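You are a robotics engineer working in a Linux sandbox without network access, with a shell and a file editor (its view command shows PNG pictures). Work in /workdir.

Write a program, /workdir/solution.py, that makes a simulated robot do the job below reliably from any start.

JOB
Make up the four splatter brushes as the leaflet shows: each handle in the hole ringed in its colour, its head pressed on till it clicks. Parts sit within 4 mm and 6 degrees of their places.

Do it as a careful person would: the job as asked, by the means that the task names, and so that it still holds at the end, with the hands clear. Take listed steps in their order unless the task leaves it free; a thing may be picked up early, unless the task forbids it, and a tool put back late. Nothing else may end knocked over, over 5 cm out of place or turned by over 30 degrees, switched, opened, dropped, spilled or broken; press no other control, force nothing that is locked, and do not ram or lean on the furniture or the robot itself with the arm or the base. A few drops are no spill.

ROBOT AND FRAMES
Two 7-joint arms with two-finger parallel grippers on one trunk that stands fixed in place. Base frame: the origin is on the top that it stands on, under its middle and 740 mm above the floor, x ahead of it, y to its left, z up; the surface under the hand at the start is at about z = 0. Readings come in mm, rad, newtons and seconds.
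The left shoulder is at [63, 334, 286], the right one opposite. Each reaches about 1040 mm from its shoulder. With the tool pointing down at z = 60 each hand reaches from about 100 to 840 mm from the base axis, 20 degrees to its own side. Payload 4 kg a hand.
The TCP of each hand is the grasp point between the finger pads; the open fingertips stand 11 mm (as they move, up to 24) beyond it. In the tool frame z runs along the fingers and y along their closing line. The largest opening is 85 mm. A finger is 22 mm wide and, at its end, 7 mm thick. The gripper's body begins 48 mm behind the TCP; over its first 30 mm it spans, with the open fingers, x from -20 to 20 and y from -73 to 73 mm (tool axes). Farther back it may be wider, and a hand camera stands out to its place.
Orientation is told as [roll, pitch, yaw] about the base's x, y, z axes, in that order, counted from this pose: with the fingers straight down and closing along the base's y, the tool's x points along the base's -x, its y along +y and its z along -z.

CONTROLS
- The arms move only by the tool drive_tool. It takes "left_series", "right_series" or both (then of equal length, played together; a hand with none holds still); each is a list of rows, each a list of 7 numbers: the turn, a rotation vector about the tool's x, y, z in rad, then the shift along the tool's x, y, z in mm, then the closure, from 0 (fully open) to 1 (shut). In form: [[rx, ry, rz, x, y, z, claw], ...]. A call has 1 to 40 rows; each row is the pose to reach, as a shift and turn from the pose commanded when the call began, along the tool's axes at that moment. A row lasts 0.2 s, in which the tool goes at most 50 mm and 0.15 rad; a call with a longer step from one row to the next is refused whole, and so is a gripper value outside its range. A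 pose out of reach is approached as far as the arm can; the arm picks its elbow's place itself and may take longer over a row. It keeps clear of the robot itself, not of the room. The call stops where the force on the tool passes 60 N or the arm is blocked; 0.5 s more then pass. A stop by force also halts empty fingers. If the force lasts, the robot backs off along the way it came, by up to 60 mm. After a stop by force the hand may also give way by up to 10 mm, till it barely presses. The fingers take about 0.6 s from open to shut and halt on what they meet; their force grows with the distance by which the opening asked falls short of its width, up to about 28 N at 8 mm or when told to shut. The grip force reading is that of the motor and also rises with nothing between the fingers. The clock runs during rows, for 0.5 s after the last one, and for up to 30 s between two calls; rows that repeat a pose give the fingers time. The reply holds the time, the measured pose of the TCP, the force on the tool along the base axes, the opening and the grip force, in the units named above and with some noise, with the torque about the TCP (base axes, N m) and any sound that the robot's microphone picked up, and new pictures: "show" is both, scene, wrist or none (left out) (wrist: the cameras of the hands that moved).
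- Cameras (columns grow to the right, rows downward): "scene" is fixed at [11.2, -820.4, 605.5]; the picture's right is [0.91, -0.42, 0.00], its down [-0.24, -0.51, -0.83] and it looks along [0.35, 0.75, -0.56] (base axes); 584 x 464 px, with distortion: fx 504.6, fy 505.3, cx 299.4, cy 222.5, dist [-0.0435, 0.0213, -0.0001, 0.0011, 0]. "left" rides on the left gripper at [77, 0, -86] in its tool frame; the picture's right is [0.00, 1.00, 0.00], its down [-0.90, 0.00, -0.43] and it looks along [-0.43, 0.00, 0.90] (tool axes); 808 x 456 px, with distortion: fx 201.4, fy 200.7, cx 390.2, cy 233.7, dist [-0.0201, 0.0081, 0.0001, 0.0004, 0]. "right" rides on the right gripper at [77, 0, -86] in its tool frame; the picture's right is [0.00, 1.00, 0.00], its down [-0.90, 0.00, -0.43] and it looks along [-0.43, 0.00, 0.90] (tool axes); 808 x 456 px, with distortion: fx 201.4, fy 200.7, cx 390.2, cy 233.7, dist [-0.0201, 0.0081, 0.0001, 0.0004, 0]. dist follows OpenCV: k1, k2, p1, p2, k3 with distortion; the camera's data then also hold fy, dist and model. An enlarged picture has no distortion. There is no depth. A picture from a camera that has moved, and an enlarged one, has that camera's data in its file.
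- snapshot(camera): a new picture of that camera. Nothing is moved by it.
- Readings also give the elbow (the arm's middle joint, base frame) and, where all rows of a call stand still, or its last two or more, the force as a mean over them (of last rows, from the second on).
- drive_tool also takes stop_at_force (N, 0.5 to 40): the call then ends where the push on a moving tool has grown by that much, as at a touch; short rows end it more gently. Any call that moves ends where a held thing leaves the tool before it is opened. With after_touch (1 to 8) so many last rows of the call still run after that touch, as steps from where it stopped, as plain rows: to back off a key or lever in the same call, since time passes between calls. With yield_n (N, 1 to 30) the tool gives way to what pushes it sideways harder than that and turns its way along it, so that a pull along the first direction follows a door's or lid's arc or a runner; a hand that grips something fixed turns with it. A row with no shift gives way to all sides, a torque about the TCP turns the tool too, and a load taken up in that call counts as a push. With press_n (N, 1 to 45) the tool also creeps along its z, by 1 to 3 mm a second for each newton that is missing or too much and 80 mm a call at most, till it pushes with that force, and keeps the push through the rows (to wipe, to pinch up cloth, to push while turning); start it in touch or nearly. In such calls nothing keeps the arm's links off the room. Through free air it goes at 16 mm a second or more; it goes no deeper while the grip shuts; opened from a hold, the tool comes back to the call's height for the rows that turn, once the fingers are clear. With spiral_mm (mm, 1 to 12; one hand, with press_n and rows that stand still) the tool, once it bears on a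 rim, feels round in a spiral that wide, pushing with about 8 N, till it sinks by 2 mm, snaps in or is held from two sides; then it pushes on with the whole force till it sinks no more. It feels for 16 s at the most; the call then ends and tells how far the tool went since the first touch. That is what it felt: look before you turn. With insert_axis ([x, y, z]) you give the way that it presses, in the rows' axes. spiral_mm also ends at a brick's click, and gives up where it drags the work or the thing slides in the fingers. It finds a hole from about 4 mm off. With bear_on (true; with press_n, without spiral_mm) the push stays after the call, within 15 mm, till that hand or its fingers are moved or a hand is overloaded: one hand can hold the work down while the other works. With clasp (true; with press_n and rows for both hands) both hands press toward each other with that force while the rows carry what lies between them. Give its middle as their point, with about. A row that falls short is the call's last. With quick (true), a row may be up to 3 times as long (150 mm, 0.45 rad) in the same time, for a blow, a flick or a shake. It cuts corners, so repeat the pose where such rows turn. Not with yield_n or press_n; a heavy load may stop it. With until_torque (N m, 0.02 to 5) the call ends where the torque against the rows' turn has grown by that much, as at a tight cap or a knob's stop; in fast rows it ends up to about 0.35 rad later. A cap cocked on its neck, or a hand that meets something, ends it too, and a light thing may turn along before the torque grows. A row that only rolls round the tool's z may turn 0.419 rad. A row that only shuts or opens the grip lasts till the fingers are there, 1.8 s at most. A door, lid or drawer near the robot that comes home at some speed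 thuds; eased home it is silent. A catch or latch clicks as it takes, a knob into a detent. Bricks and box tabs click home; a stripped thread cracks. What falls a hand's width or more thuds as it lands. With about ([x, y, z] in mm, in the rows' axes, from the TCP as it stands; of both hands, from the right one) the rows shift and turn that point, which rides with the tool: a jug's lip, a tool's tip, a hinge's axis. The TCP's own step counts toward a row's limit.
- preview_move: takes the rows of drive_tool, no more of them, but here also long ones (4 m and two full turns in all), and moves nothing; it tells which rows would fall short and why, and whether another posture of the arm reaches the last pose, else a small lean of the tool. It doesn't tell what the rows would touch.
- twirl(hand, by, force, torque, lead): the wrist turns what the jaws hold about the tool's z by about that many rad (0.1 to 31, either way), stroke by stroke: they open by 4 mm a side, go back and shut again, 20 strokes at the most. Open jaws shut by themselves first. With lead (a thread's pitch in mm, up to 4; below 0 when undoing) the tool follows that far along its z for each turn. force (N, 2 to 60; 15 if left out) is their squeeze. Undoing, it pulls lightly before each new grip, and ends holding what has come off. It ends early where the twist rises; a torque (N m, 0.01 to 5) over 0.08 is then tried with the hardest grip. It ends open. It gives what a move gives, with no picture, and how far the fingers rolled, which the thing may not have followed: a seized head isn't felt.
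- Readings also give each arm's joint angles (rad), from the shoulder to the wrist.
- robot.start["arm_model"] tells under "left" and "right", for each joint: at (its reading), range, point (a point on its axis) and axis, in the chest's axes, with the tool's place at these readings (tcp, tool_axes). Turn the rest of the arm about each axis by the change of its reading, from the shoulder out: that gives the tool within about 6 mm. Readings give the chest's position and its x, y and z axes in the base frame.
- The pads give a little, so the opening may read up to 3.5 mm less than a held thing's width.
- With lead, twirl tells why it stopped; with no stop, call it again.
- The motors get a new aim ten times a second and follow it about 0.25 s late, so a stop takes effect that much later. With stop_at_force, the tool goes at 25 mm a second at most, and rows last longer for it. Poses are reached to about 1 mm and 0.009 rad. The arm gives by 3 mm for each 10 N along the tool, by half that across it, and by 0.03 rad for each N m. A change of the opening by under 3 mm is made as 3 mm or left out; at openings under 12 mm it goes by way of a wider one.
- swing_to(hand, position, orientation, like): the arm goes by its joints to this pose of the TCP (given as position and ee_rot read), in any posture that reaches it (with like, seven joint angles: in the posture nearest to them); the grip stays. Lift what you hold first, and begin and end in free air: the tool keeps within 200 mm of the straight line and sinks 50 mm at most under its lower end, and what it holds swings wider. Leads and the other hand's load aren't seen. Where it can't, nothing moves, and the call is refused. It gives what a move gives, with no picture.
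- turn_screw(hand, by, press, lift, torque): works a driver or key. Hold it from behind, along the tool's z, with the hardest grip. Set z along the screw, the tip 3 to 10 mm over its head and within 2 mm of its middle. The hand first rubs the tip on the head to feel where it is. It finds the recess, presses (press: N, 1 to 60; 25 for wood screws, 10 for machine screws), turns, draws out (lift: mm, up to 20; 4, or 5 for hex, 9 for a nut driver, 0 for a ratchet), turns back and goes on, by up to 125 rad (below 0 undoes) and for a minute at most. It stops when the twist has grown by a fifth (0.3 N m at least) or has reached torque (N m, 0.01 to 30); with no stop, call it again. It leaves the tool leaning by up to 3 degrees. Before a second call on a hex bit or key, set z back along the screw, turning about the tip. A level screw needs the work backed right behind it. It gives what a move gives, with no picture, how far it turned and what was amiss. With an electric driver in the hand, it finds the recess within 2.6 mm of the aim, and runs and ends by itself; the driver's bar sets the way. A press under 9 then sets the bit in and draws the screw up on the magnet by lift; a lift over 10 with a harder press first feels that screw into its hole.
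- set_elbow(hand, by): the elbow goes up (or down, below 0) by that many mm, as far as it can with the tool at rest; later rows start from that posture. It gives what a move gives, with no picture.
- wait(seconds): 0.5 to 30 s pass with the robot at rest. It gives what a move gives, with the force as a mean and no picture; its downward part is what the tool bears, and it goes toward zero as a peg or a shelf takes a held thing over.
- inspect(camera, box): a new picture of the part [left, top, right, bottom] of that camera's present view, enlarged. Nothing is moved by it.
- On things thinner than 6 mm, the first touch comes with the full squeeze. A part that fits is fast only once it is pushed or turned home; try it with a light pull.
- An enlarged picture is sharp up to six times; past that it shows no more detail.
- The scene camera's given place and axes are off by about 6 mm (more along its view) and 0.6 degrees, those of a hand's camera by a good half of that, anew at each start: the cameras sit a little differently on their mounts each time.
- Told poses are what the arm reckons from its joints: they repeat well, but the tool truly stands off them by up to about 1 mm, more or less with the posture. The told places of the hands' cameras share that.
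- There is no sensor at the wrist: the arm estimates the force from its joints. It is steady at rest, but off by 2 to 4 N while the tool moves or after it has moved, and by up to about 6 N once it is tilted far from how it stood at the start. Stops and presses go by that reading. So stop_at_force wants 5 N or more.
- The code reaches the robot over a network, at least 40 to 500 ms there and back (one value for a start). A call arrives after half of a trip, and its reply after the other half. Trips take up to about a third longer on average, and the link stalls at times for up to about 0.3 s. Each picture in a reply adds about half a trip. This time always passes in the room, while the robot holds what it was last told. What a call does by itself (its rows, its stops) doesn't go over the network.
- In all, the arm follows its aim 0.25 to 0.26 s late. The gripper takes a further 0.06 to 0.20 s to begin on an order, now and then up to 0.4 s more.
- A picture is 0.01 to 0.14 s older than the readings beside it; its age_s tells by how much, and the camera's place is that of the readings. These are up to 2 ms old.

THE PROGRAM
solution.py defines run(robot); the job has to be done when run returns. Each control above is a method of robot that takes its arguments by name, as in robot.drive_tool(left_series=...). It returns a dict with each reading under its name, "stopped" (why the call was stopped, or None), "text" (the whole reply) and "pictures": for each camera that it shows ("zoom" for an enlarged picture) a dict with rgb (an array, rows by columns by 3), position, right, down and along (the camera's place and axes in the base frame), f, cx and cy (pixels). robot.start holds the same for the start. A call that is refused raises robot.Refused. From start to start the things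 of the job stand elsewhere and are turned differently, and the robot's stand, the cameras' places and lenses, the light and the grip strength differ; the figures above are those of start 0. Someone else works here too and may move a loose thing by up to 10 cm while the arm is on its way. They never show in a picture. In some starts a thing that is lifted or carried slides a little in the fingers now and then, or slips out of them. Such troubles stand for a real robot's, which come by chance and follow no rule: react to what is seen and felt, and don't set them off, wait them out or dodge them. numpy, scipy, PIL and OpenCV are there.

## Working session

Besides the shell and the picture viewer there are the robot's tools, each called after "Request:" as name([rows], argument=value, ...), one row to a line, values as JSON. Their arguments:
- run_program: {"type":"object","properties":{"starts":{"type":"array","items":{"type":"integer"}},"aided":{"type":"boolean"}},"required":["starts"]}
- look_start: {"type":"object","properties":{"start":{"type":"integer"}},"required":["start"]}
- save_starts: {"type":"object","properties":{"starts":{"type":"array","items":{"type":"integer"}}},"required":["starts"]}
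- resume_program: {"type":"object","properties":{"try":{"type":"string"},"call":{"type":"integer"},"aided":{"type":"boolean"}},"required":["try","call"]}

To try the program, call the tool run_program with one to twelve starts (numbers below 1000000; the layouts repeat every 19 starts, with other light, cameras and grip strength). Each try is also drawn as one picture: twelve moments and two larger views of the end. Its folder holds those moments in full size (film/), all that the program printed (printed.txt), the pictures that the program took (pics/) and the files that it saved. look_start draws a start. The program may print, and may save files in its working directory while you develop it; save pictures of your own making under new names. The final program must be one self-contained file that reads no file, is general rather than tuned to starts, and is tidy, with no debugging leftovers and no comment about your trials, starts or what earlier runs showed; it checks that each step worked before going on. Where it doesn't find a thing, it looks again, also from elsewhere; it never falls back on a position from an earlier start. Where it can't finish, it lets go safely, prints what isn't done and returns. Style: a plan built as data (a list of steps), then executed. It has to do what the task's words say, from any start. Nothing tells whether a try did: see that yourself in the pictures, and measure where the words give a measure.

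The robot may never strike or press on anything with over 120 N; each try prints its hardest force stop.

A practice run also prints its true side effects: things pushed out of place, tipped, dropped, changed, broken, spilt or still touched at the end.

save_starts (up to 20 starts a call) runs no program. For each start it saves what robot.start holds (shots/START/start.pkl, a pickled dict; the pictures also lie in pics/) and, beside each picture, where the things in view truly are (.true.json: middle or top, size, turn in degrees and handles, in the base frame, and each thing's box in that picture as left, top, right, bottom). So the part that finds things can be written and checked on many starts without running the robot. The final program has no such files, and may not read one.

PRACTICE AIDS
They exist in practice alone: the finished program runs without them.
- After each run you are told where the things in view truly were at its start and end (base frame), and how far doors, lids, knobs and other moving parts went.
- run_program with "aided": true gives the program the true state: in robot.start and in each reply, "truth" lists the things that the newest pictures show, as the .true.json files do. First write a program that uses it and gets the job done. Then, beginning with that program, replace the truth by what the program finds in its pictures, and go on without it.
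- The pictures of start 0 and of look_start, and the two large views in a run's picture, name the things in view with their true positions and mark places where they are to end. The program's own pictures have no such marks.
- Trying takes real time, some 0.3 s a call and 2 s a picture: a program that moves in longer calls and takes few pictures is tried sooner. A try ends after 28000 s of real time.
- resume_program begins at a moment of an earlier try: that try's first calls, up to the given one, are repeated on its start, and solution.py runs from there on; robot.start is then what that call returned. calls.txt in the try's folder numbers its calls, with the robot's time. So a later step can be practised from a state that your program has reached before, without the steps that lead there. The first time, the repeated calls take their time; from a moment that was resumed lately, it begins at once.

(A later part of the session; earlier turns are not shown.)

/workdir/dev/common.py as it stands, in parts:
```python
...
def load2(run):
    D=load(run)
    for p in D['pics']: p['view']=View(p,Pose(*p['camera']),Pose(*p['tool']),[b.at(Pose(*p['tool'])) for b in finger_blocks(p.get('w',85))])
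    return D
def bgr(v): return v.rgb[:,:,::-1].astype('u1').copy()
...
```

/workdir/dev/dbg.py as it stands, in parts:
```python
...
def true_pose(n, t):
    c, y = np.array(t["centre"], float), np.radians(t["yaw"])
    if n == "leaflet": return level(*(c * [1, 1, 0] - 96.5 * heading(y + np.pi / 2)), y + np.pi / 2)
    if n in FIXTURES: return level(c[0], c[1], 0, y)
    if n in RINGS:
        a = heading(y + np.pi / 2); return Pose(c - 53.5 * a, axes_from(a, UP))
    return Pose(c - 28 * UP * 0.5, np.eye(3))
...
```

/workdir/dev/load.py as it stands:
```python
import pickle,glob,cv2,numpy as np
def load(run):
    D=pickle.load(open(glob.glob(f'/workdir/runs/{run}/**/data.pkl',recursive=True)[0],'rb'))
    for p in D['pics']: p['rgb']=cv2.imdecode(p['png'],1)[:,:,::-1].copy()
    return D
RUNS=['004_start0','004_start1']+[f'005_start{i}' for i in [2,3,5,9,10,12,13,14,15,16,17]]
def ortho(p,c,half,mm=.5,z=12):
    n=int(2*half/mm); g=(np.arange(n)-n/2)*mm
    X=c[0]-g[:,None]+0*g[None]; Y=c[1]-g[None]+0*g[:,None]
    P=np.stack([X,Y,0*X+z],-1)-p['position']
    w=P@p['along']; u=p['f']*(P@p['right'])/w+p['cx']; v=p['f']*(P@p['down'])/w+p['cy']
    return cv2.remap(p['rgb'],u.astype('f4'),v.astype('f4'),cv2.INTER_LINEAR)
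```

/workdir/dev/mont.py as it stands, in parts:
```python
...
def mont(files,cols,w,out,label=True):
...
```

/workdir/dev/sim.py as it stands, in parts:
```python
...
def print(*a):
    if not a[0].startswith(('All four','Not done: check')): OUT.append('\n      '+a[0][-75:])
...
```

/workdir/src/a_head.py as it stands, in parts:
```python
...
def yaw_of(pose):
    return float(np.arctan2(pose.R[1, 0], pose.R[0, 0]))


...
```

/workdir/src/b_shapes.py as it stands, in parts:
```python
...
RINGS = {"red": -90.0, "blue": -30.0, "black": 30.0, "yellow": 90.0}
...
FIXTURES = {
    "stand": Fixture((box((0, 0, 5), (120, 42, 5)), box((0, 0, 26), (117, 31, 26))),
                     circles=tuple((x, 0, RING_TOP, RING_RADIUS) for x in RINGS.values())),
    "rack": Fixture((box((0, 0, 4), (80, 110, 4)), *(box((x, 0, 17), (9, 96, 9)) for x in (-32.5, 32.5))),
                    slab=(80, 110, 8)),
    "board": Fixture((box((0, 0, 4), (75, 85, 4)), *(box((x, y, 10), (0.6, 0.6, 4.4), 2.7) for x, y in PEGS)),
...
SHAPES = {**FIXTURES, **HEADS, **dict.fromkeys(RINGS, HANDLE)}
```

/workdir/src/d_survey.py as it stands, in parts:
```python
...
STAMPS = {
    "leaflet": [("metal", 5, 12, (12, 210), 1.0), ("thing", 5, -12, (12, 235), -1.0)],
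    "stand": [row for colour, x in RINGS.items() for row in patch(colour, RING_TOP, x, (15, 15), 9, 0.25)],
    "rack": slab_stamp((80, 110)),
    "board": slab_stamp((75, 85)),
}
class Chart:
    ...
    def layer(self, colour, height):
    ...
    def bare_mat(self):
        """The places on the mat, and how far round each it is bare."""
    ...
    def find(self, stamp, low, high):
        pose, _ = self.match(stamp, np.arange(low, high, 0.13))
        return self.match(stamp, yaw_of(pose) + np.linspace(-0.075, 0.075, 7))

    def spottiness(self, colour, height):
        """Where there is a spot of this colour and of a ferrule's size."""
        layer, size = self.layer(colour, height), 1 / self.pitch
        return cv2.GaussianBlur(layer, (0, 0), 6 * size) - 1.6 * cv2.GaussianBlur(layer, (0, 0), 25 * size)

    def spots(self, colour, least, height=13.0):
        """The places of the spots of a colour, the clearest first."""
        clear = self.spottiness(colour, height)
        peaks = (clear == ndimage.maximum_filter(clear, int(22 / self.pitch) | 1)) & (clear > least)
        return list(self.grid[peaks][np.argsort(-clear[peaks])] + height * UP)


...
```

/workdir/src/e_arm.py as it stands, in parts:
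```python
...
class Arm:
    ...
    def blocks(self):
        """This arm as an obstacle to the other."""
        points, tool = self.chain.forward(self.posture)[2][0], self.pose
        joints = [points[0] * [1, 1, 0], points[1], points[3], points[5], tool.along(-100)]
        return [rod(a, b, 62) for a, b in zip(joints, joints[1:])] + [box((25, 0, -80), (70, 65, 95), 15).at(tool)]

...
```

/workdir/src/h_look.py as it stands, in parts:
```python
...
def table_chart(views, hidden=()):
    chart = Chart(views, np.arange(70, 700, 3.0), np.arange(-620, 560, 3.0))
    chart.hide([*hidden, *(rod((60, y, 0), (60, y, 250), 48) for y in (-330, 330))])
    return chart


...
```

```bash
cd /workdir && sed -n '/flat/,$p' runs/036_start65/log.txt | cut -c1-220 | head -90
```

```text
[190 p51 502s] spot flat [ 0.37 -0.06  0.05 -0.1 ] at [ 305.6 -311.2   14.9] tilt 102.0 yaw 128.9 err [-0.4 -0.2 -0.1] true tilt 102 yaw 130.0
[196 p54 525s] spot stencil [-0.11  0.38  0.26  0.15] at [ 433.4 -172.     9.1] tilt 90.5 yaw -123.8 err [ 0.4 -0.   0.1] true tilt 91 yaw 146.0
[202 p57 548s] spot round [0.03 0.   0.07 0.26] at [ 212.6 -365.7    7. ] tilt 97.8 yaw -16.4 err [-0.4  0.3  0. ] true tilt 98 yaw -18.0
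[209 p60 573s] spot fan [-0.14  0.14  0.15  0.01] at [268.7 -30.8  11.4] tilt 98.9 yaw -170.9 err [-143.3  260.2   -3.6] true tilt 102 yaw 152.0
[216 p63 598s] spot flat [ 0.39 -0.06  0.05 -0.07] at [ 305.4 -311.1   15. ] tilt 101.8 yaw 129.0 err [-0.6 -0.1  0. ] true tilt 102 yaw 130.0
[219 p64 614s] pregrasp flat [ 0.36 -1.    0.26 60.    0.05  0.11  0.21] at [ 305.6 -311.    15.1] tilt 101.8 yaw 128.8 err [-0.4  0.   0.1] true tilt 102 yaw 130.0
[221 p64 618s] shut flat [17.7  2.6  2.   1.9] at [ 305.6 -311.    15.1] tilt 101.8 yaw 128.8 err [ 0.6 -1.   0.1] true tilt 101 yaw 129.0
[226 p65 634s] gauge flat [ 0.42 -0.34  0.28  0.08  0.44] at [ 466.2 -476.2   76.5] tilt 0.5 yaw 179.9 err [ 0.2 -0.2 -0.5] true tilt 1 yaw -175.0
[228 p65 640s] down flat [-0.07  1.7   2.   -0.2 ] at [ 466.3 -476.3   27.7] tilt 0.1 yaw 180.0 err [-0.7 -0.3 -0.3] true tilt 1 yaw -175.0
[240 p68 668s] upright flat 0.29 at [ 466.5 -475.9   27.5] tilt 0.5 yaw -172.9 err [-0.5  0.1 -0.5] true tilt 0 yaw -175.0
[243 p69 679s] pregrasp flat [ 0.29 -1.    0.    0.   -0.38  0.04  0.  ] at [ 466.9 -475.9   27.5] tilt 0.5 yaw -172.7 err [-0.1  0.1 -0.5] true tilt 0 yaw -175.0
[245 p69 683s] shut flat [4.8 0.4 1.8 2. ] at [ 466.9 -475.9   27.5] tilt 0.5 yaw -172.7 err [-0.1 -0.9 -0.5] true tilt 1 yaw -172.0
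[251 p70 696s] gauge flat [ 0.34  1.47 -0.12  0.    1.75] at [364.6 -46.8 175.1] tilt 2.0 yaw 179.0 err [0.6 0.2 1.1] true tilt 2 yaw 179.0
[251 p70 696s] spigot red [ 0.24 -0.09 -0.25  0.02] at [363.7 -46.9  73.8] tilt 0.6 yaw -23.6 err [-0.3 -0.9 -0.2] true tilt 0 yaw -121.0
[253 p70 700s] mount flat [ 8.06  2.4  -0.4   0.  ] at [364.5 -46.3 151.2] tilt 0.2 yaw 179.0 err [ 0.5 -0.3  0.2] true tilt 0 yaw 179.0
   slide 254 [-0.37 -0.34 -2.4 ] left [-1.07  0.56 -0.8 ] [-0.22  0.12  0.  ] [2.  1.4 1.3]
   slide 255 [-1.07  0.56 -3.2 ] left [-1.17 -0.14 -2.8 ] [-0.28  0.29  0.  ] [1.8 1.5 6.5]
   slide 256 [-1.17 -0.14 -5.2 ] left [-0.97 -0.64 -4.7 ] [-0.28  0.29  0.  ] [1.7 1.6 8.6]
   slide 257 [-0.97 -0.64 -7.1 ] left [-1.67 -1.14 -5.7 ] [-0.28  0.29  0.  ] [ 0.3  1.4 12.3]
   slide 258 [-1.67 -1.14 -8.1 ] left [-0.57 -0.84 -4.3 ] [-0.28  0.29  0.  ] [ 0.1  0.9 11.3]
[258 p70 707s] press flat [ 1.   5.   4.8  0.1  0.9 11.3] at [364.8 -45.7 143.5] tilt 0.4 yaw 179.0 err [0.8 0.3 0.5] true tilt 0 yaw 179.0
[269 p73 734s] upright flat 0.3 at [363.4 -47.7 142.7] tilt 1.3 yaw 178.6 err [-0.6 -0.7 -0.3] true tilt 1 yaw 179.0
[275 p76 751s] spot stencil [0.43 0.28 0.16] at [ 433.4 -172.3    9.2] tilt 90.5 yaw -123.8 err [ 0.4 -0.3  0.2] true tilt 91 yaw 146.0
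[279 p77 768s] pregrasp stencil [ 0.36 -1.    0.   60.    0.32  0.05  0.26] at [ 433.  -172.5    9.2] tilt 90.5 yaw -123.7 err [-0.  -0.5  0.2] true tilt 91 yaw 146.0
[281 p77 772s] shut stencil [17.1  0.9  1.2  2.6] at [ 433.  -172.5    9.2] tilt 90.5 yaw -123.7 err [-0.  -0.5  0.2] true tilt 91 yaw 76.0
   STOPPED 283 swing_to stopped (right hand): the held thing left the tool; the commanded pose is now the measured one
Trouble while trying to press the stencil head onto the blue handle: the swing was stopped: stopped (right hand): the held thing left the tool; the commanded pose is now the measured one
[293 p80 798s] follow stand [0.27 0.27 1.49] at [271.9 -45.    0. ] tilt 0.0 yaw 178.5 err [-1.1  0. ] true tilt 0 yaw 179.0
[301 p83 821s] spot fan [0.16 0.27 0.2 ] at [ 420.  -297.6   16.2] tilt 90.2 yaw 151.6 err [-0.  -0.6  0.2] true tilt 90 yaw 152.0
[309 p86 847s] spot stencil [ 0.08  0.06 -0.01] at [540.2  41.   22.6] tilt 4.5 yaw -0.0 err [ 96.2 372.   13.6] true tilt 89 yaw -176.0
[316 p89 870s] spot stencil [ 0.12 -1.23 -1.19] at [376.7 -22.3  27.4] tilt 5.1 yaw -0.1 err [-67.3 308.7  18.4] true tilt 89 yaw -176.0
[322 p92 893s] spot stencil [ 0.06 -0.05 -0.07] at [295.9   9.9  18.5] tilt 90.2 yaw 178.5 err [-148.1  340.9    9.5] true tilt 89 yaw -176.0
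[328 p95 915s] spot stencil [ 0.15  0.02 -0.02] at [173.  -65.1  51.7] tilt 90.4 yaw -91.4 err [-271.   265.9   42.7] true tilt 89 yaw -176.0
[336 p98 948s] follow stand [0.29 0.29 1.71] at [274.9 -43.7  -0. ] tilt 0.0 yaw 178.9 err [1.9 1.3] true tilt 0 yaw 179.0
[345 p101 974s] spot fan [0.21 0.33 0.27] at [ 420.5 -298.    16.4] tilt 90.4 yaw 150.9 err [ 0.5 -1.   0.4] true tilt 90 yaw 152.0
[352 p104 999s] spot fan [ 0.1   0.13 -0.03] at [215.3 -37.1  31. ] tilt 105.5 yaw -106.1 err [-204.7  259.9   15. ] true tilt 90 yaw 152.0
[360 p107 1023s] spot round [-0.2  -0.16  0.03] at [345.6 -45.1  33. ] tilt 91.4 yaw -1.2 err [132.6 320.9  26. ] true tilt 98 yaw -18.0
[366 p110 1046s] spot stencil [ 0.04 -0.55 -0.49] at [303.1 -24.4  23.9] tilt 4.2 yaw 0.0 err [-140.9  306.6   14.9] true tilt 89 yaw -176.0
[372 p113 1068s] spot stencil [ 0.11 -0.03 -0.01] at [180.3 -14.9  24.7] tilt 4.7 yaw 89.9 err [-263.7  316.1   15.7] true tilt 89 yaw -176.0
[378 p116 1089s] upright stencil 0.08 at [303.7 -46.7 141.4] tilt 5.9 yaw 179.0 err [-140.3  284.3  132.4] true tilt 89 yaw -176.0
[384 p119 1105s] spot stencil [ 0.12  0.12 -0.06] at [286.7 -26.2  22.6] tilt 3.9 yaw 0.0 err [-157.3  304.8   13.6] true tilt 89 yaw -176.0
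[396 p121 1145s] follow stand [0.54 0.54 0.18] at [273.6 -45.1  -0.1] tilt 0.0 yaw 179.0 err [ 0.6 -0.1] true tilt 0 yaw 179.0
[408 p124 1178s] spot fan [0.24 0.35 0.28] at [ 420.3 -297.9   16.3] tilt 90.4 yaw 150.9 err [ 0.3 -0.9  0.3] true tilt 90 yaw 152.0
[415 p127 1201s] spot stencil [ 0.09 -0.03 -0.05] at [213.8 -18.   36.1] tilt 90.9 yaw -91.4 err [-230.2  313.    27.1] true tilt 89 yaw -176.0
[421 p130 1224s] spot fan [-0.19 -0.01 -0.05] at [356.1  -9.8  11.3] tilt 115.5 yaw 43.9 err [-63.9 287.2  -4.7] true tilt 90 yaw 152.0
[428 p133 1249s] spot fan [ 0.09  0.12 -0.75] at [300.3 -38.6  33.7] tilt 97.3 yaw -155.3 err [-119.7  258.4   17.7] true tilt 90 yaw 152.0
[434 p136 1270s] spot stencil [ 0.15  0.1  -0.04] at [163.4 -29.8  31.2] tilt 97.4 yaw -0.5 err [-280.6  301.2   22.2] true tilt 89 yaw -176.0
[442 p139 1308s] follow stand [0.23 0.26 1.6 ] at [273.9 -44.    0. ] tilt 0.0 yaw 178.7 err [0.9 1. ] true tilt 0 yaw 179.0
[451 p142 1332s] spot fan [0.22 0.33 0.26] at [ 420.5 -298.1   16.4] tilt 90.3 yaw 151.3 err [ 0.5 -1.1  0.4] true tilt 90 yaw 152.0
[461 p145 1364s] spot stencil [0.09 0.03 0.04] at [540.4  32.2   6.3] tilt 90.1 yaw -87.8 err [ 96.4 363.2  -2.7] true tilt 89 yaw -176.0
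[473 p148 1405s] spot stencil [ 0.03 -0.03 -0.07] at [288.4   3.   20.8] tilt 4.2 yaw -0.1 err [-155.6  334.    11.8] true tilt 89 yaw -176.0
[480 p151 1430s] spot round [-0.34 -0.7  -0.03] at [373.3 -23.5  25.3] tilt 0.9 yaw 0.2 err [160.3 342.5  18.3] true tilt 98 yaw -18.0
[486 p154 1453s] spot stencil [ 0.12  0.1  -0.01] at [336.2 -58.7  62.4] tilt 80.5 yaw 178.5 err [-107.8  272.3   53.4] true tilt 89 yaw -176.0
Trouble while trying to press the stencil head onto the blue handle: the stencil head is nowhere to be seen
[498 p157 1477s] follow stand [0.28 0.28 1.1 ] at [272.3 -44.9   0.1] tilt 0.0 yaw 178.5 err [-0.7  0.1] true tilt 0 yaw 179.0
[507 p160 1502s] spot fan [0.19 0.3  0.24] at [ 419.8 -297.7   16.3] tilt 90.9 yaw 150.2 err [-0.2 -0.7  0.3] true tilt 90 yaw 152.0
[514 p163 1526s] spot fan [ 0.11  0.13 -0.03] at [220.8 -20.1  25.5] tilt 16.9 yaw 142.8 err [-199.2  276.9    9.5] true tilt 90 yaw 152.0
[521 p166 1547s] spot stencil [ 0.1  -0.42 -0.04] at [368.7 -23.2  22. ] tilt 6.8 yaw 90.6 err [-75.3 307.8  13. ] true tilt 89 yaw -176.0
[528 p169 1570s] spot fan [ 0.11  0.12 -0.05] at [303.5 -20.9  32.4] tilt 14.8 yaw -113.8 err [-116.5  276.1   16.4] true tilt 90 yaw 152.0
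[534 p172 1592s] spot stencil [ 0.14  0.12 -0.06] at [158.1 -30.1  26.5] tilt 99.4 yaw -0.2 err [-285.9  300.9   17.5] true tilt 89 yaw -176.0
[540 p174 1617s] follow stand [0.33 0.33 2.72] at [274.2 -43.2  -0. ] tilt 0.0 yaw 178.6 err [1.2 1.8] true tilt 0 yaw 179.0
[549 p177 1641s] spot fan [0.15 0.24 0.19] at [ 420.1 -297.5   16.2] tilt 88.7 yaw 159.3 err [ 0.1 -0.5  0.2] true tilt 90 yaw 152.0
[557 p180 1666s] spot stencil [ 0.11  0.11 -0.02] at [304.6 -63.7  65. ] tilt 105.3 yaw -1.4 err [-139.4  267.3   56. ] true tilt 89 yaw -176.0
[564 p183 1691s] spot stencil [ 0.1   0.06 -0.05] at [351.7 -22.6  26.8] tilt 9.4 yaw -0.4 err [-92.3 308.4  17.8] true tilt 89 yaw -176.0
[570 p186 1712s] spot fan [0.12 0.13 0.01] at [282.9 -31.4  13.7] tilt 95.7 yaw -169.3 err [-137.1  265.6   -2.3] true tilt 90 yaw 152.0
[576 p189 1732s] spot fan [ 0.09  0.1  -0.03] at [237.2 -21.3  28.3] tilt 12.2 yaw 165.2 err [-182.8  275.7   12.3] true tilt 90 yaw 152.0
[583 p192 1752s] upright stencil 0.13 at [301.2 -47.1 140. ] tilt 0.3 yaw 179.0 err [-142.8  283.9  131. ] true tilt 89 yaw -176.0
[590 p195 1768s] spot stencil [ 0.13 -0.66 -0.02] at [291.7 -25.   25.2] tilt 5.5 yaw 89.8 err [-152.3  306.    16.2] true tilt 89 yaw -176.0
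[600 p198 1802s] follow stand [0.58 0.59 0.22] at [273.2 -45.2  -0.2] tilt 0.0 yaw 179.1 err [ 0.2 -0.2] true tilt 0 yaw 179.0
[612 p201 1841s] spot fan [0.23 0.35 0.28] at [ 420.4 -298.    16.2] tilt 90.4 yaw 151.0 err [ 0.4 -1.   0.2] true tilt 90 yaw 152.0
[620 p204 1866s] spot stencil [ 0.09  0.04 -0.02] at [509.1  33.4  24.1] tilt 7.3 yaw 0.2 err [ 65.1 364.4  15.1] true tilt 89 yaw -176.0
[626 p207 1888s] spot stencil [ 0.12 -0.02 -0.3 ] at [182.7 -20.2  33. ] tilt 97.2 yaw 86.9 err [-261.3  310.8   24. ] true tilt 89 yaw -176.0
[633 p210 1910s] spot fan [-1.35  0.1  -1.18] at [355.9 -23.6  27.6] tilt 7.5 yaw -111.3 err [-64.1 273.4  11.6] true tilt 90 yaw 152.0
[640 p213 1934s] spot round [-0.4  -0.92 -0.02] at [293.8 -53.4  15. ] tilt 93.8 yaw -83.4 err [ 80.8 312.6   8. ] true tilt 98 yaw -18.0
[648 p216 1952s] follow stand [0.27 0.27 0.94] at [272.8 -44.9   0.1] tilt 0.0 yaw 178.6 err [-0.2  0.1] true tilt 0 yaw 179.0
[657 p219 1976s] spot fan [0.22 0.34 0.26] at [ 420.  -297.9   16.2] tilt 90.7 yaw 150.3 err [ 0.  -0.9  0.2] true tilt 90 yaw 152.0
[665 p222 2000s] spot stencil [ 0.14  0.06 -0.41] at [343.8 -40.9  34.6] tilt 93.3 yaw -1.2 err [-100.2  290.1   25.6] true tilt 89 yaw -176.0
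[672 p225 2021s] spot stencil [ 0.11  0.11 -0.06] at [270.3 -20.6  34.6] tilt 91.6 yaw 88.2 err [-173.7  310.4   25.6] true tilt 89 yaw -176.0
[678 p228 2043s] spot round [-1.8  -1.79 -1.19] at [337.8 -52.1  54.4] tilt 92.3 yaw 87.8 err [124.8 313.9  47.4] true tilt 98 yaw -18.0
[684 p231 2064s] spot stencil [0.17 0.15 0.01] at [180.5 -17.6  34.1] tilt 91.3 yaw 88.7 err [-263.5  313.4   25.1] true tilt 89 yaw -176.0
Trouble while trying to press the stencil head onto the blue handle: the stencil head is nowhere to be seen
[694 p233 2096s] follow stand [0.34 0.34 2.92] at [274.2 -42.9  -0. ] tilt 0.0 yaw 178.6 err [1.2 2.1] true tilt 0 yaw 179.0
[702 p236 2119s] spot fan [0.19 0.28 0.21] at [ 419.9 -297.6   16.7] tilt 89.5 yaw 152.8 err [-0.1 -0.6  0.7] true tilt 90 yaw 152.0
[710 p239 2144s] spot fan [0.14 0.14 0.02] at [276.1 -31.5  14.9] tilt 97.5 yaw -163.4 err [-143.9  265.5   -1.1] true tilt 90 yaw 152.0
[717 p242 2167s] spot stencil [ 0.13  0.11 -0.05] at [362.  -22.4  20. ] tilt 90.2 yaw 88.3 err [-82.  308.6  11. ] true tilt 89 yaw -176.0
[723 p245 2188s] spot fan [0.11 0.14 0.01] at [213.1 -30.   11.4] tilt 98.2 yaw -1.3 err [-206.9  267.    -4.6] true tilt 90 yaw 152.0
[732 p248 2225s] follow stand [0.24 0.24 1.82] at [271.6 -44.6   0. ] tilt 0.0 yaw 178.6 err [-1.4  0.4] true tilt 0 yaw 179.0
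[741 p251 2249s] spot fan [0.21 0.32 0.25] at [ 420.4 -298.    16.3] tilt 90.3 yaw 151.5 err [ 0.4 -1.   0.3] true tilt 90 yaw 152.0
[752 p254 2285s] spot stencil [0.09 0.04 0.04] at [542.3  33.1  25.2] tilt 3.3 yaw -0.1 err [ 98.3 364.1  16.2] true tilt 89 yaw -176.0
[763 p257 2319s] spot stencil [0.16 0.08 0.03] at [353.5 -21.9  21.9] tilt 90.9 yaw 88.3 err [-90.5 309.1  12.9] true tilt 89 yaw -176.0
```

View /workdir/runs/036_start65/film.png

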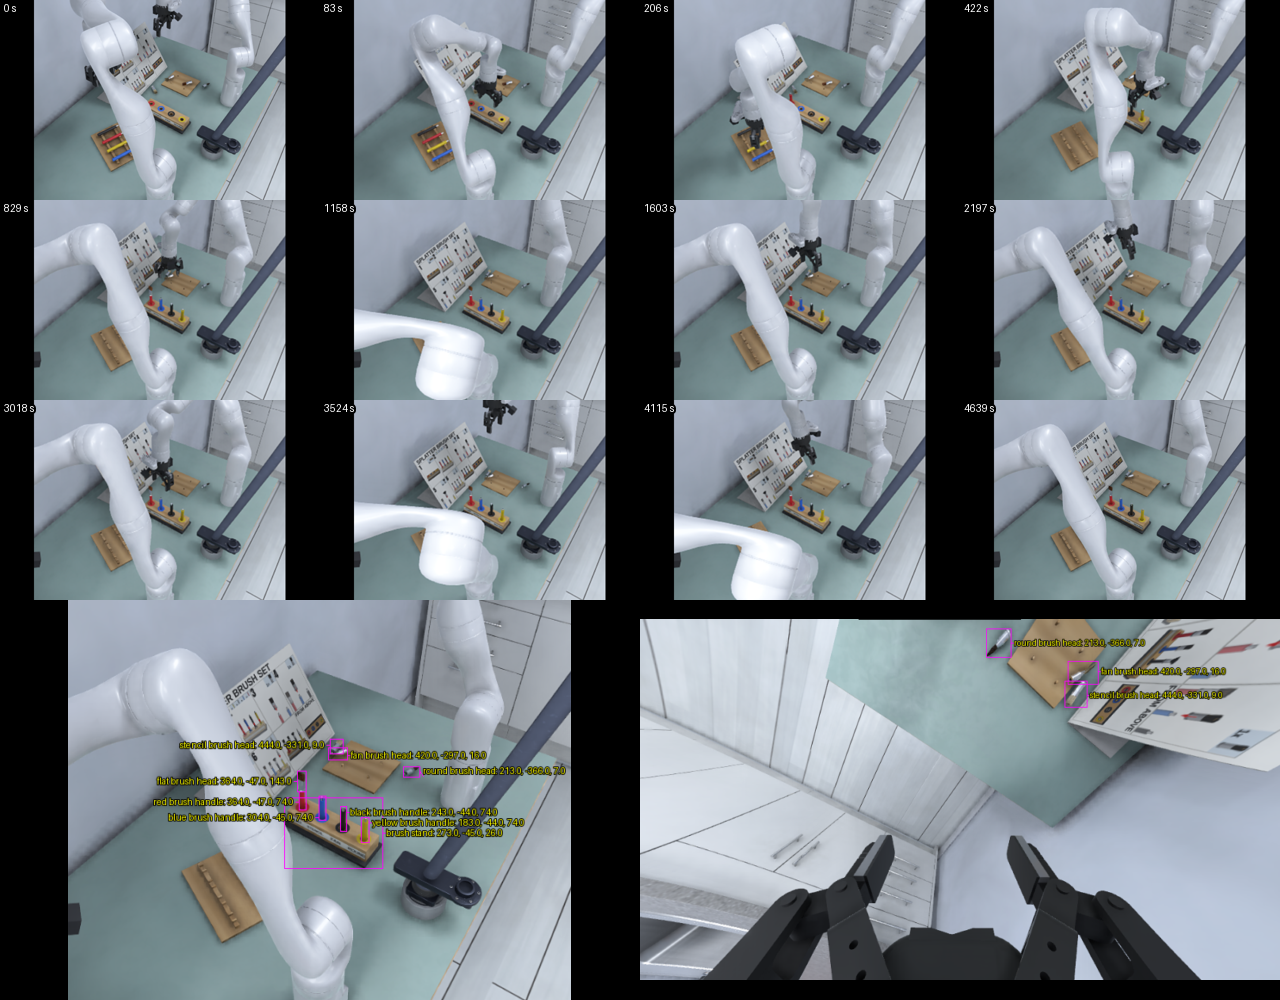

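```bash
cd /workdir/dev && cat common.py | head -60; cat mont.py
```

```text
import sys,glob,time; sys.path.insert(0,'/workdir/dev')
from load import *; from mont import mont
exec(''.join(open(f).read() for f in sorted(glob.glob('/workdir/src/*.py'))))
np.set_printoptions(precision=2,suppress=True,linewidth=170)
def rot_of(rpy): return Rotation.from_euler('xyz',rpy).as_matrix()@TOOL_DOWN
def told(p):
    tool=Pose(np.array(p['tcp']),rot_of(p['rpy']))
    return View(p,Pose(np.array(p['position']),Rotation.from_matrix(np.array([p['right'],p['down'],p['along']]).T).as_matrix()),tool)
def draw(view,shape,pose,col=(0,0,255),crop=None,im=None,usable=None):
    if im is None: im=view.rgb[:,:,::-1].astype('u1').copy()
    loc,_=shape.outline(pose.into(view.camera.p),1.0); P=pose.out(loc)
    P=P[view.shows(P)]
    for u in view.project(P): cv2.circle(im,(int(u[0]*16+.5),int(u[1]*16+.5)),14,col,-1,cv2.LINE_AA,4)
    if crop:
        c=view.project(pose.along(shape.length/2)); im=cv2.getRectSubPix(im,(crop,crop),(float(int(c[0])),float(int(c[1]))))
    return im
def load2(run):
    D=load(run)
    for p in D['pics']: p['view']=View(p,Pose(*p['camera']),Pose(*p['tool']),[b.at(Pose(*p['tool'])) for b in finger_blocks(p.get('w',85))])
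    return D
def bgr(v): return v.rgb[:,:,::-1].astype('u1').copy()
RUNS2=sorted([f.split('/')[-1] for f in glob.glob('/workdir/runs/01[456]_start*')],key=lambda r:int(r.split('start')[1]))
exec(open('/workdir/dev/dbg.py').read())
import gc
def loadc(r):
    gc.collect()
    D=load2(r); C={}
    for k in (0,1): C.update(pickle.load(open(f'/workdir/dev/cal{k}.pk','rb')))
    for p in D['pics']: p['view'].camera=p['view'].tool@Pose(*C[r,p['hand']][:2])
    D['mat']={h:Chart([p['view'] for p in D['pics'] if p['tag']=='survey' and p['hand']==h],np.arange(70,660,3.),np.arange(-620,560,3.)).mat for h in('left','right')}
    D['V']=lambda tag,hand=None:[p['view'] for p in D['pics'] if p['tag']==tag and hand in(None,p['hand'])]
    return D
import sys,cv2,numpy as np
def mont(files,cols,w,out,label=True):
    ims=[]
    for f in files:
        im=cv2.imread(f) if isinstance(f,str) else f
        s=w/im.shape[1]; im=cv2.resize(im,None,fx=s,fy=s,interpolation=cv2.INTER_CUBIC if s>1 else cv2.INTER_AREA)
        if label and isinstance(f,str): cv2.putText(im,f.split('/')[-1],(3,14),0,.5,(0,255,255),1)
        ims.append(im)
    h=max(i.shape[0] for i in ims)
    rows=(len(ims)+cols-1)//cols
    M=np.zeros((rows*h,cols*w,3),np.uint8)
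    for k,i in enumerate(ims): M[k//cols*h:k//cols*h+i.shape[0],k%cols*w:k%cols*w+min(w,i.shape[1])]=i[:,:w]
    cv2.imwrite(out,M)
if __name__=='__main__': mont(sys.argv[4:],int(sys.argv[2]),int(sys.argv[3]),sys.argv[1])
```

```bash
cd /workdir/dev && cat load.py; cat > t28.py <<'EOF'
from common import *
D=load2('036_start65'); P=D['pics']
T=P[80]['truth']
V=[p['view'] for p in P[78:81]]
chart=table_chart(V)
pl={n:true_pose(n,T[n]) for n in FIXTURES}
lf,m=chart.find(STAMPS['leaflet'],-0.6,0.6); print(lf.p,yaw_of(lf),m)
ins=[b for n in (*RINGS,'flat') for b in SHAPES[n].blocks(true_pose(n,T[n]))]
chart=table_chart(V,SHAPES['leaflet'].blocks(lf)+ins)
print(np.round(chart.spots('metal',0.1)))
sp=chart.spottiness('metal',13); ly=chart.layer('metal',13)
im=np.hstack([ly[::-1,::-1],np.clip(sp[::-1,::-1]*2,0,1)]); im=cv2.cvtColor((im*255).astype('u1'),cv2.COLOR_GRAY2BGR)
mont([bgr(v) for v in V]+[bgr(p['view']) for p in P[81:84]],3,520,'/tmp/a.png'); a=cv2.imread('/tmp/a.png')
im=cv2.resize(im,None,fx=1560/im.shape[1],fy=1560/im.shape[1]); cv2.imwrite('/tmp/a.png',np.vstack([a,im[:,:1560]]))
EOF
python t28.py
```

```text
import pickle,glob,cv2,numpy as np
def load(run):
    D=pickle.load(open(glob.glob(f'/workdir/runs/{run}/**/data.pkl',recursive=True)[0],'rb'))
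    for p in D['pics']: p['rgb']=cv2.imdecode(p['png'],1)[:,:,::-1].copy()
    return D
RUNS=['004_start0','004_start1']+[f'005_start{i}' for i in [2,3,5,9,10,12,13,14,15,16,17]]
def ortho(p,c,half,mm=.5,z=12):
    n=int(2*half/mm); g=(np.arange(n)-n/2)*mm
    X=c[0]-g[:,None]+0*g[None]; Y=c[1]-g[None]+0*g[:,None]
    P=np.stack([X,Y,0*X+z],-1)-p['position']
    w=P@p['along']; u=p['f']*(P@p['right'])/w+p['cx']; v=p['f']*(P@p['down'])/w+p['cy']
    return cv2.remap(p['rgb'],u.astype('f4'),v.astype('f4'),cv2.INTER_LINEAR)
[ 475. -176.    0.] 0.05000000000000003 0.849840521812439
[[ 217. -350.   13.]
 [ 412. -311.   13.]
 [ 442. -326.   13.]
 [ 319.  -23.   13.]
 [ 541.   40.   13.]
 [ 355.  -23.   13.]
 [ 166.  -71.   13.]
 [ 202.  -20.   13.]
 [ 289.  -41.   13.]]
```

View /tmp/a.png

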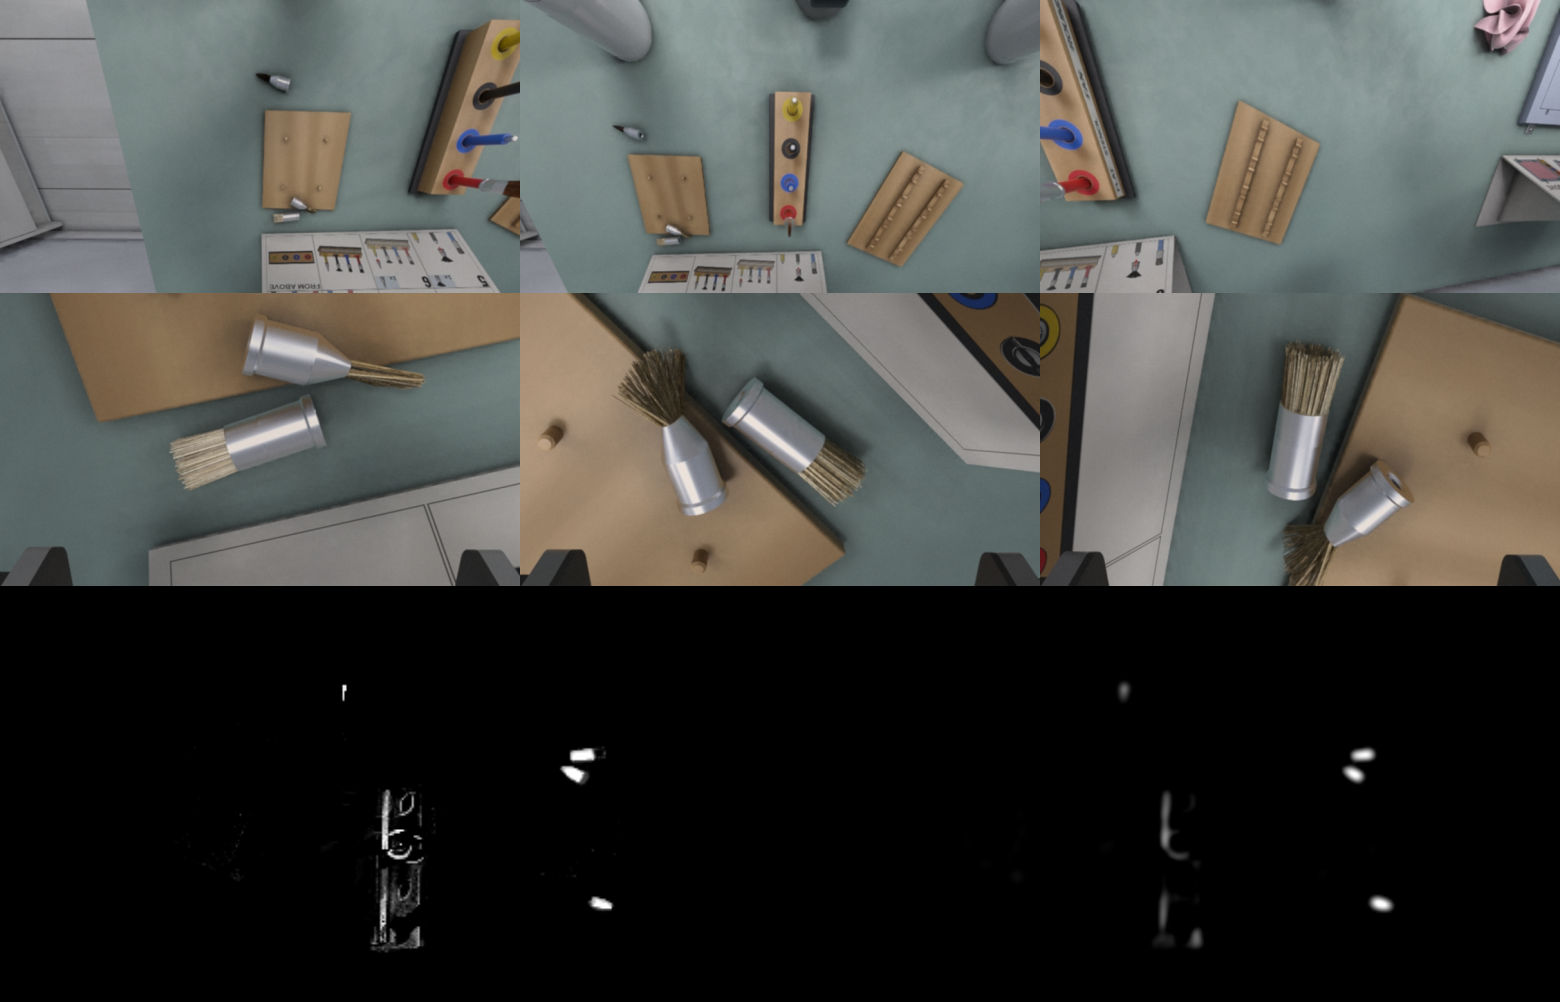

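```bash
cd /workdir/dev && cat > t28.py <<'EOF'
from common import *
D=load2('036_start65'); P=D['pics']
T=P[48]['truth']
V=[p['view'] for p in P[47:49]]
chart=table_chart(V)
lf,m=chart.find(STAMPS['leaflet'],-0.6,0.6); print(lf.p,yaw_of(lf),m)
pl,room=chart.bare_mat(); table=cv2.convexHull(pl[:,:2].astype('f4')); print(table[:,0].tolist())
ins=[b for n in (*RINGS,) for b in SHAPES[n].blocks(true_pose(n,T[n]))]
chart=table_chart(V,SHAPES['leaflet'].blocks(lf)+ins)
sp=chart.spottiness('metal',13); ly=chart.layer('metal',13)
for s in chart.spots('metal',0.1): print(s, sp[int((s[0]-70)/3),int((s[1]+620)/3)])
im=np.hstack([ly[::-1,::-1],np.clip(sp[::-1,::-1]*2,0,1)]); im=cv2.cvtColor((im*255).astype('u1'),cv2.COLOR_GRAY2BGR)
mont([bgr(v) for v in V]+[(bgr(v)*s[...,None]).astype('u1') for v,s in zip(V,chart.shown)],2,780,'/tmp/a.png'); a=cv2.imread('/tmp/a.png')
im=cv2.resize(im,None,fx=1560/im.shape[1],fy=1560/im.shape[1]); cv2.imwrite('/tmp/a.png',np.vstack([a,im[:,:1560]]))
EOF
python t28.py
```

```text
[ 469. -164.    0.] 0.05000000000000003 0.15266774594783783Traceback (most recent call last):
  File "/workdir/dev/t28.py", line 7, in <module>
    pl,room=chart.bare_mat(); table=cv2.convexHull(pl[:,:2].astype('f4')); print(table[:,0].tolist())
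            ~~~~~~~~~~~~~~^^
  File "<string>", line 545, in bare_mat
common.Trouble: the mat is not in view
```

View /tmp/a.png

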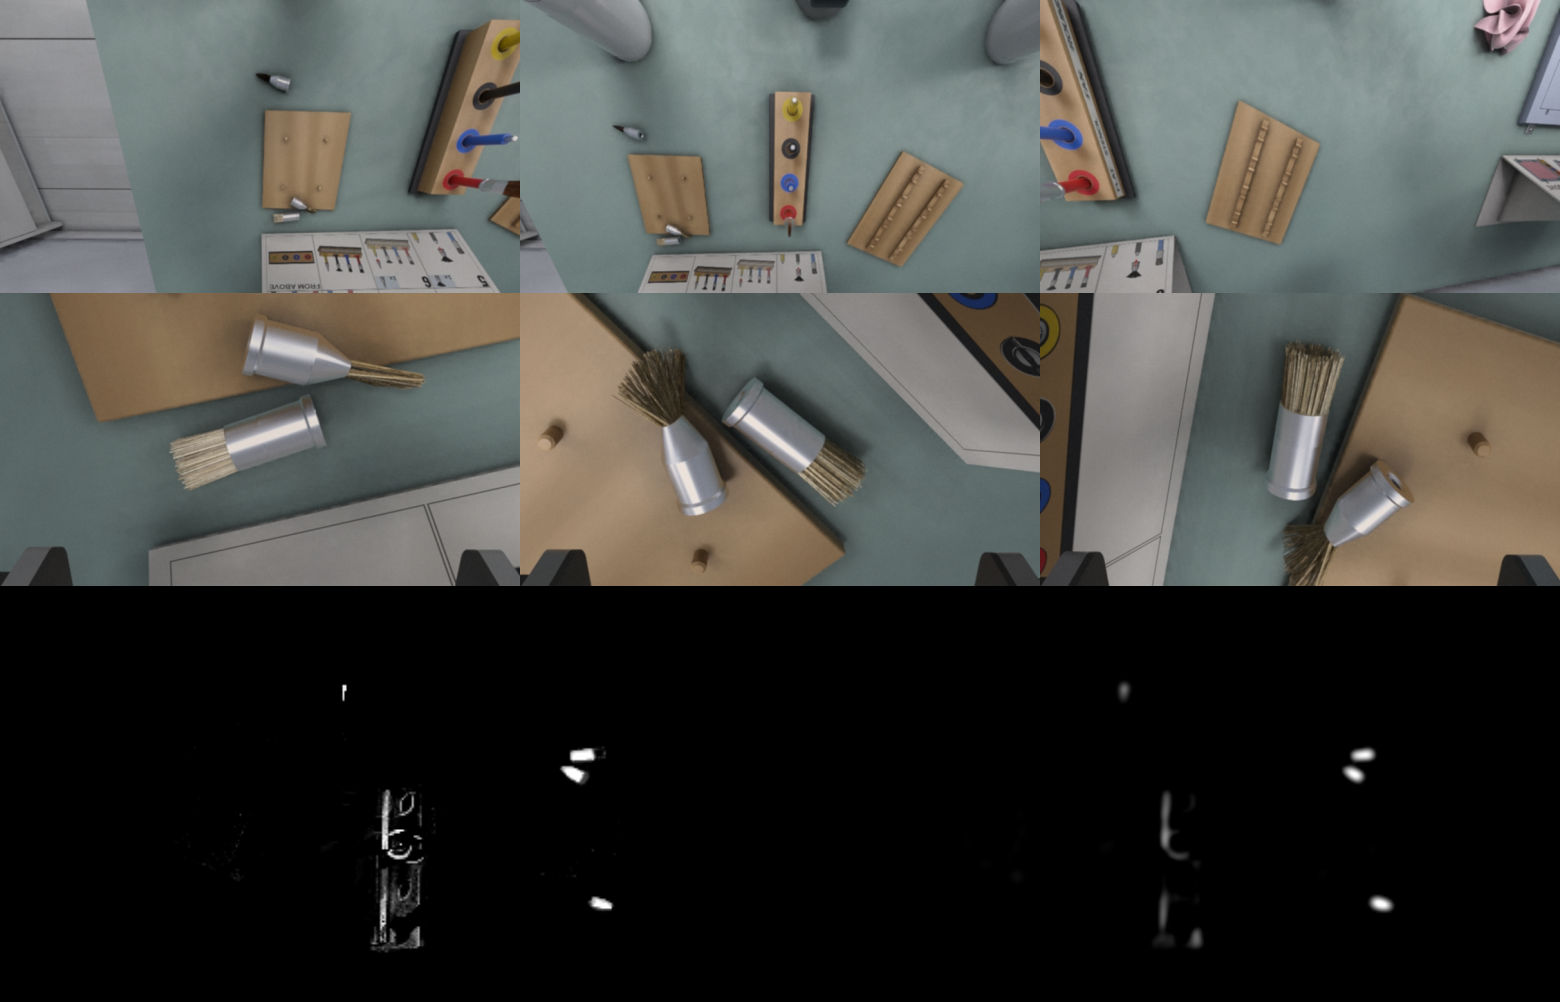

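```bash
cd /workdir/dev && grep -n "p4[4-9] " ../runs/036_start65/log.txt | cut -c1-150; sed -i 's/V=\[p\[.view.\] for p in P\[47:49\]\]/V=[p["view"] for p in P[40:50] if p["tool"][0][2]>300]; print([(k,p["hand"],np.round(p["tool"][0])) for k,p in enumerate(P[:52]) if k>40])/' t28.py; python t28.py
```

```text
34:[176 p45 456s] follow stand [0.34 0.34 2.8 ] at [274.3 -43.1   0. ] tilt 0.0 yaw 178.6 err [1.3 1.9] true tilt 0 yaw 179.0
35:[184 p48 479s] spot fan [0.05 0.27 0.38 0.22] at [ 411.  -291.9   14.6] tilt 101.9 yaw 151.9 err [-1.  -0.9 -0.4] true tilt 102 yaw 152.0
[(41, 'left', array([184., -43., 181.])), (42, 'left', array([184., -43., 181.])), (43, 'left', array([185., -43., 181.])), (44, 'right', array([ 350., -229.,  400.])), (45, 'right', array([350., 230., 399.])), (46, 'right', array([ 406., -305.,   98.])), (47, 'right', array([ 406., -305.,   98.])), (48, 'right', array([ 406., -305.,   98.])), (49, 'right', array([ 323., -315.,   94.])), (50, 'right', array([ 323., -315.,   94.])), (51, 'right', array([ 323., -315.,   94.]))]
[ 475. -176.    0.] 0.025000000000000033 0.8441116809844971
[[628.0, 532.0], [88.0, 532.0], [88.0, -602.0], [574.0, -602.0], [628.0, 514.0]]
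[ 406. -305.   13.] 0.6370067
[ 298. -317.   13.] 0.6113286
[ 442. -179.   13.] 0.5982933
[ 217. -350.   13.] 0.5584279
[319. -23.  13.] 0.37070662
[373. -26.  13.] 0.31217146
[265. -23.  13.] 0.30362004
[184. -20.  13.] 0.20629212
[535.  40.  13.] 0.18104264
[394.  10.  13.] 0.12512644
```

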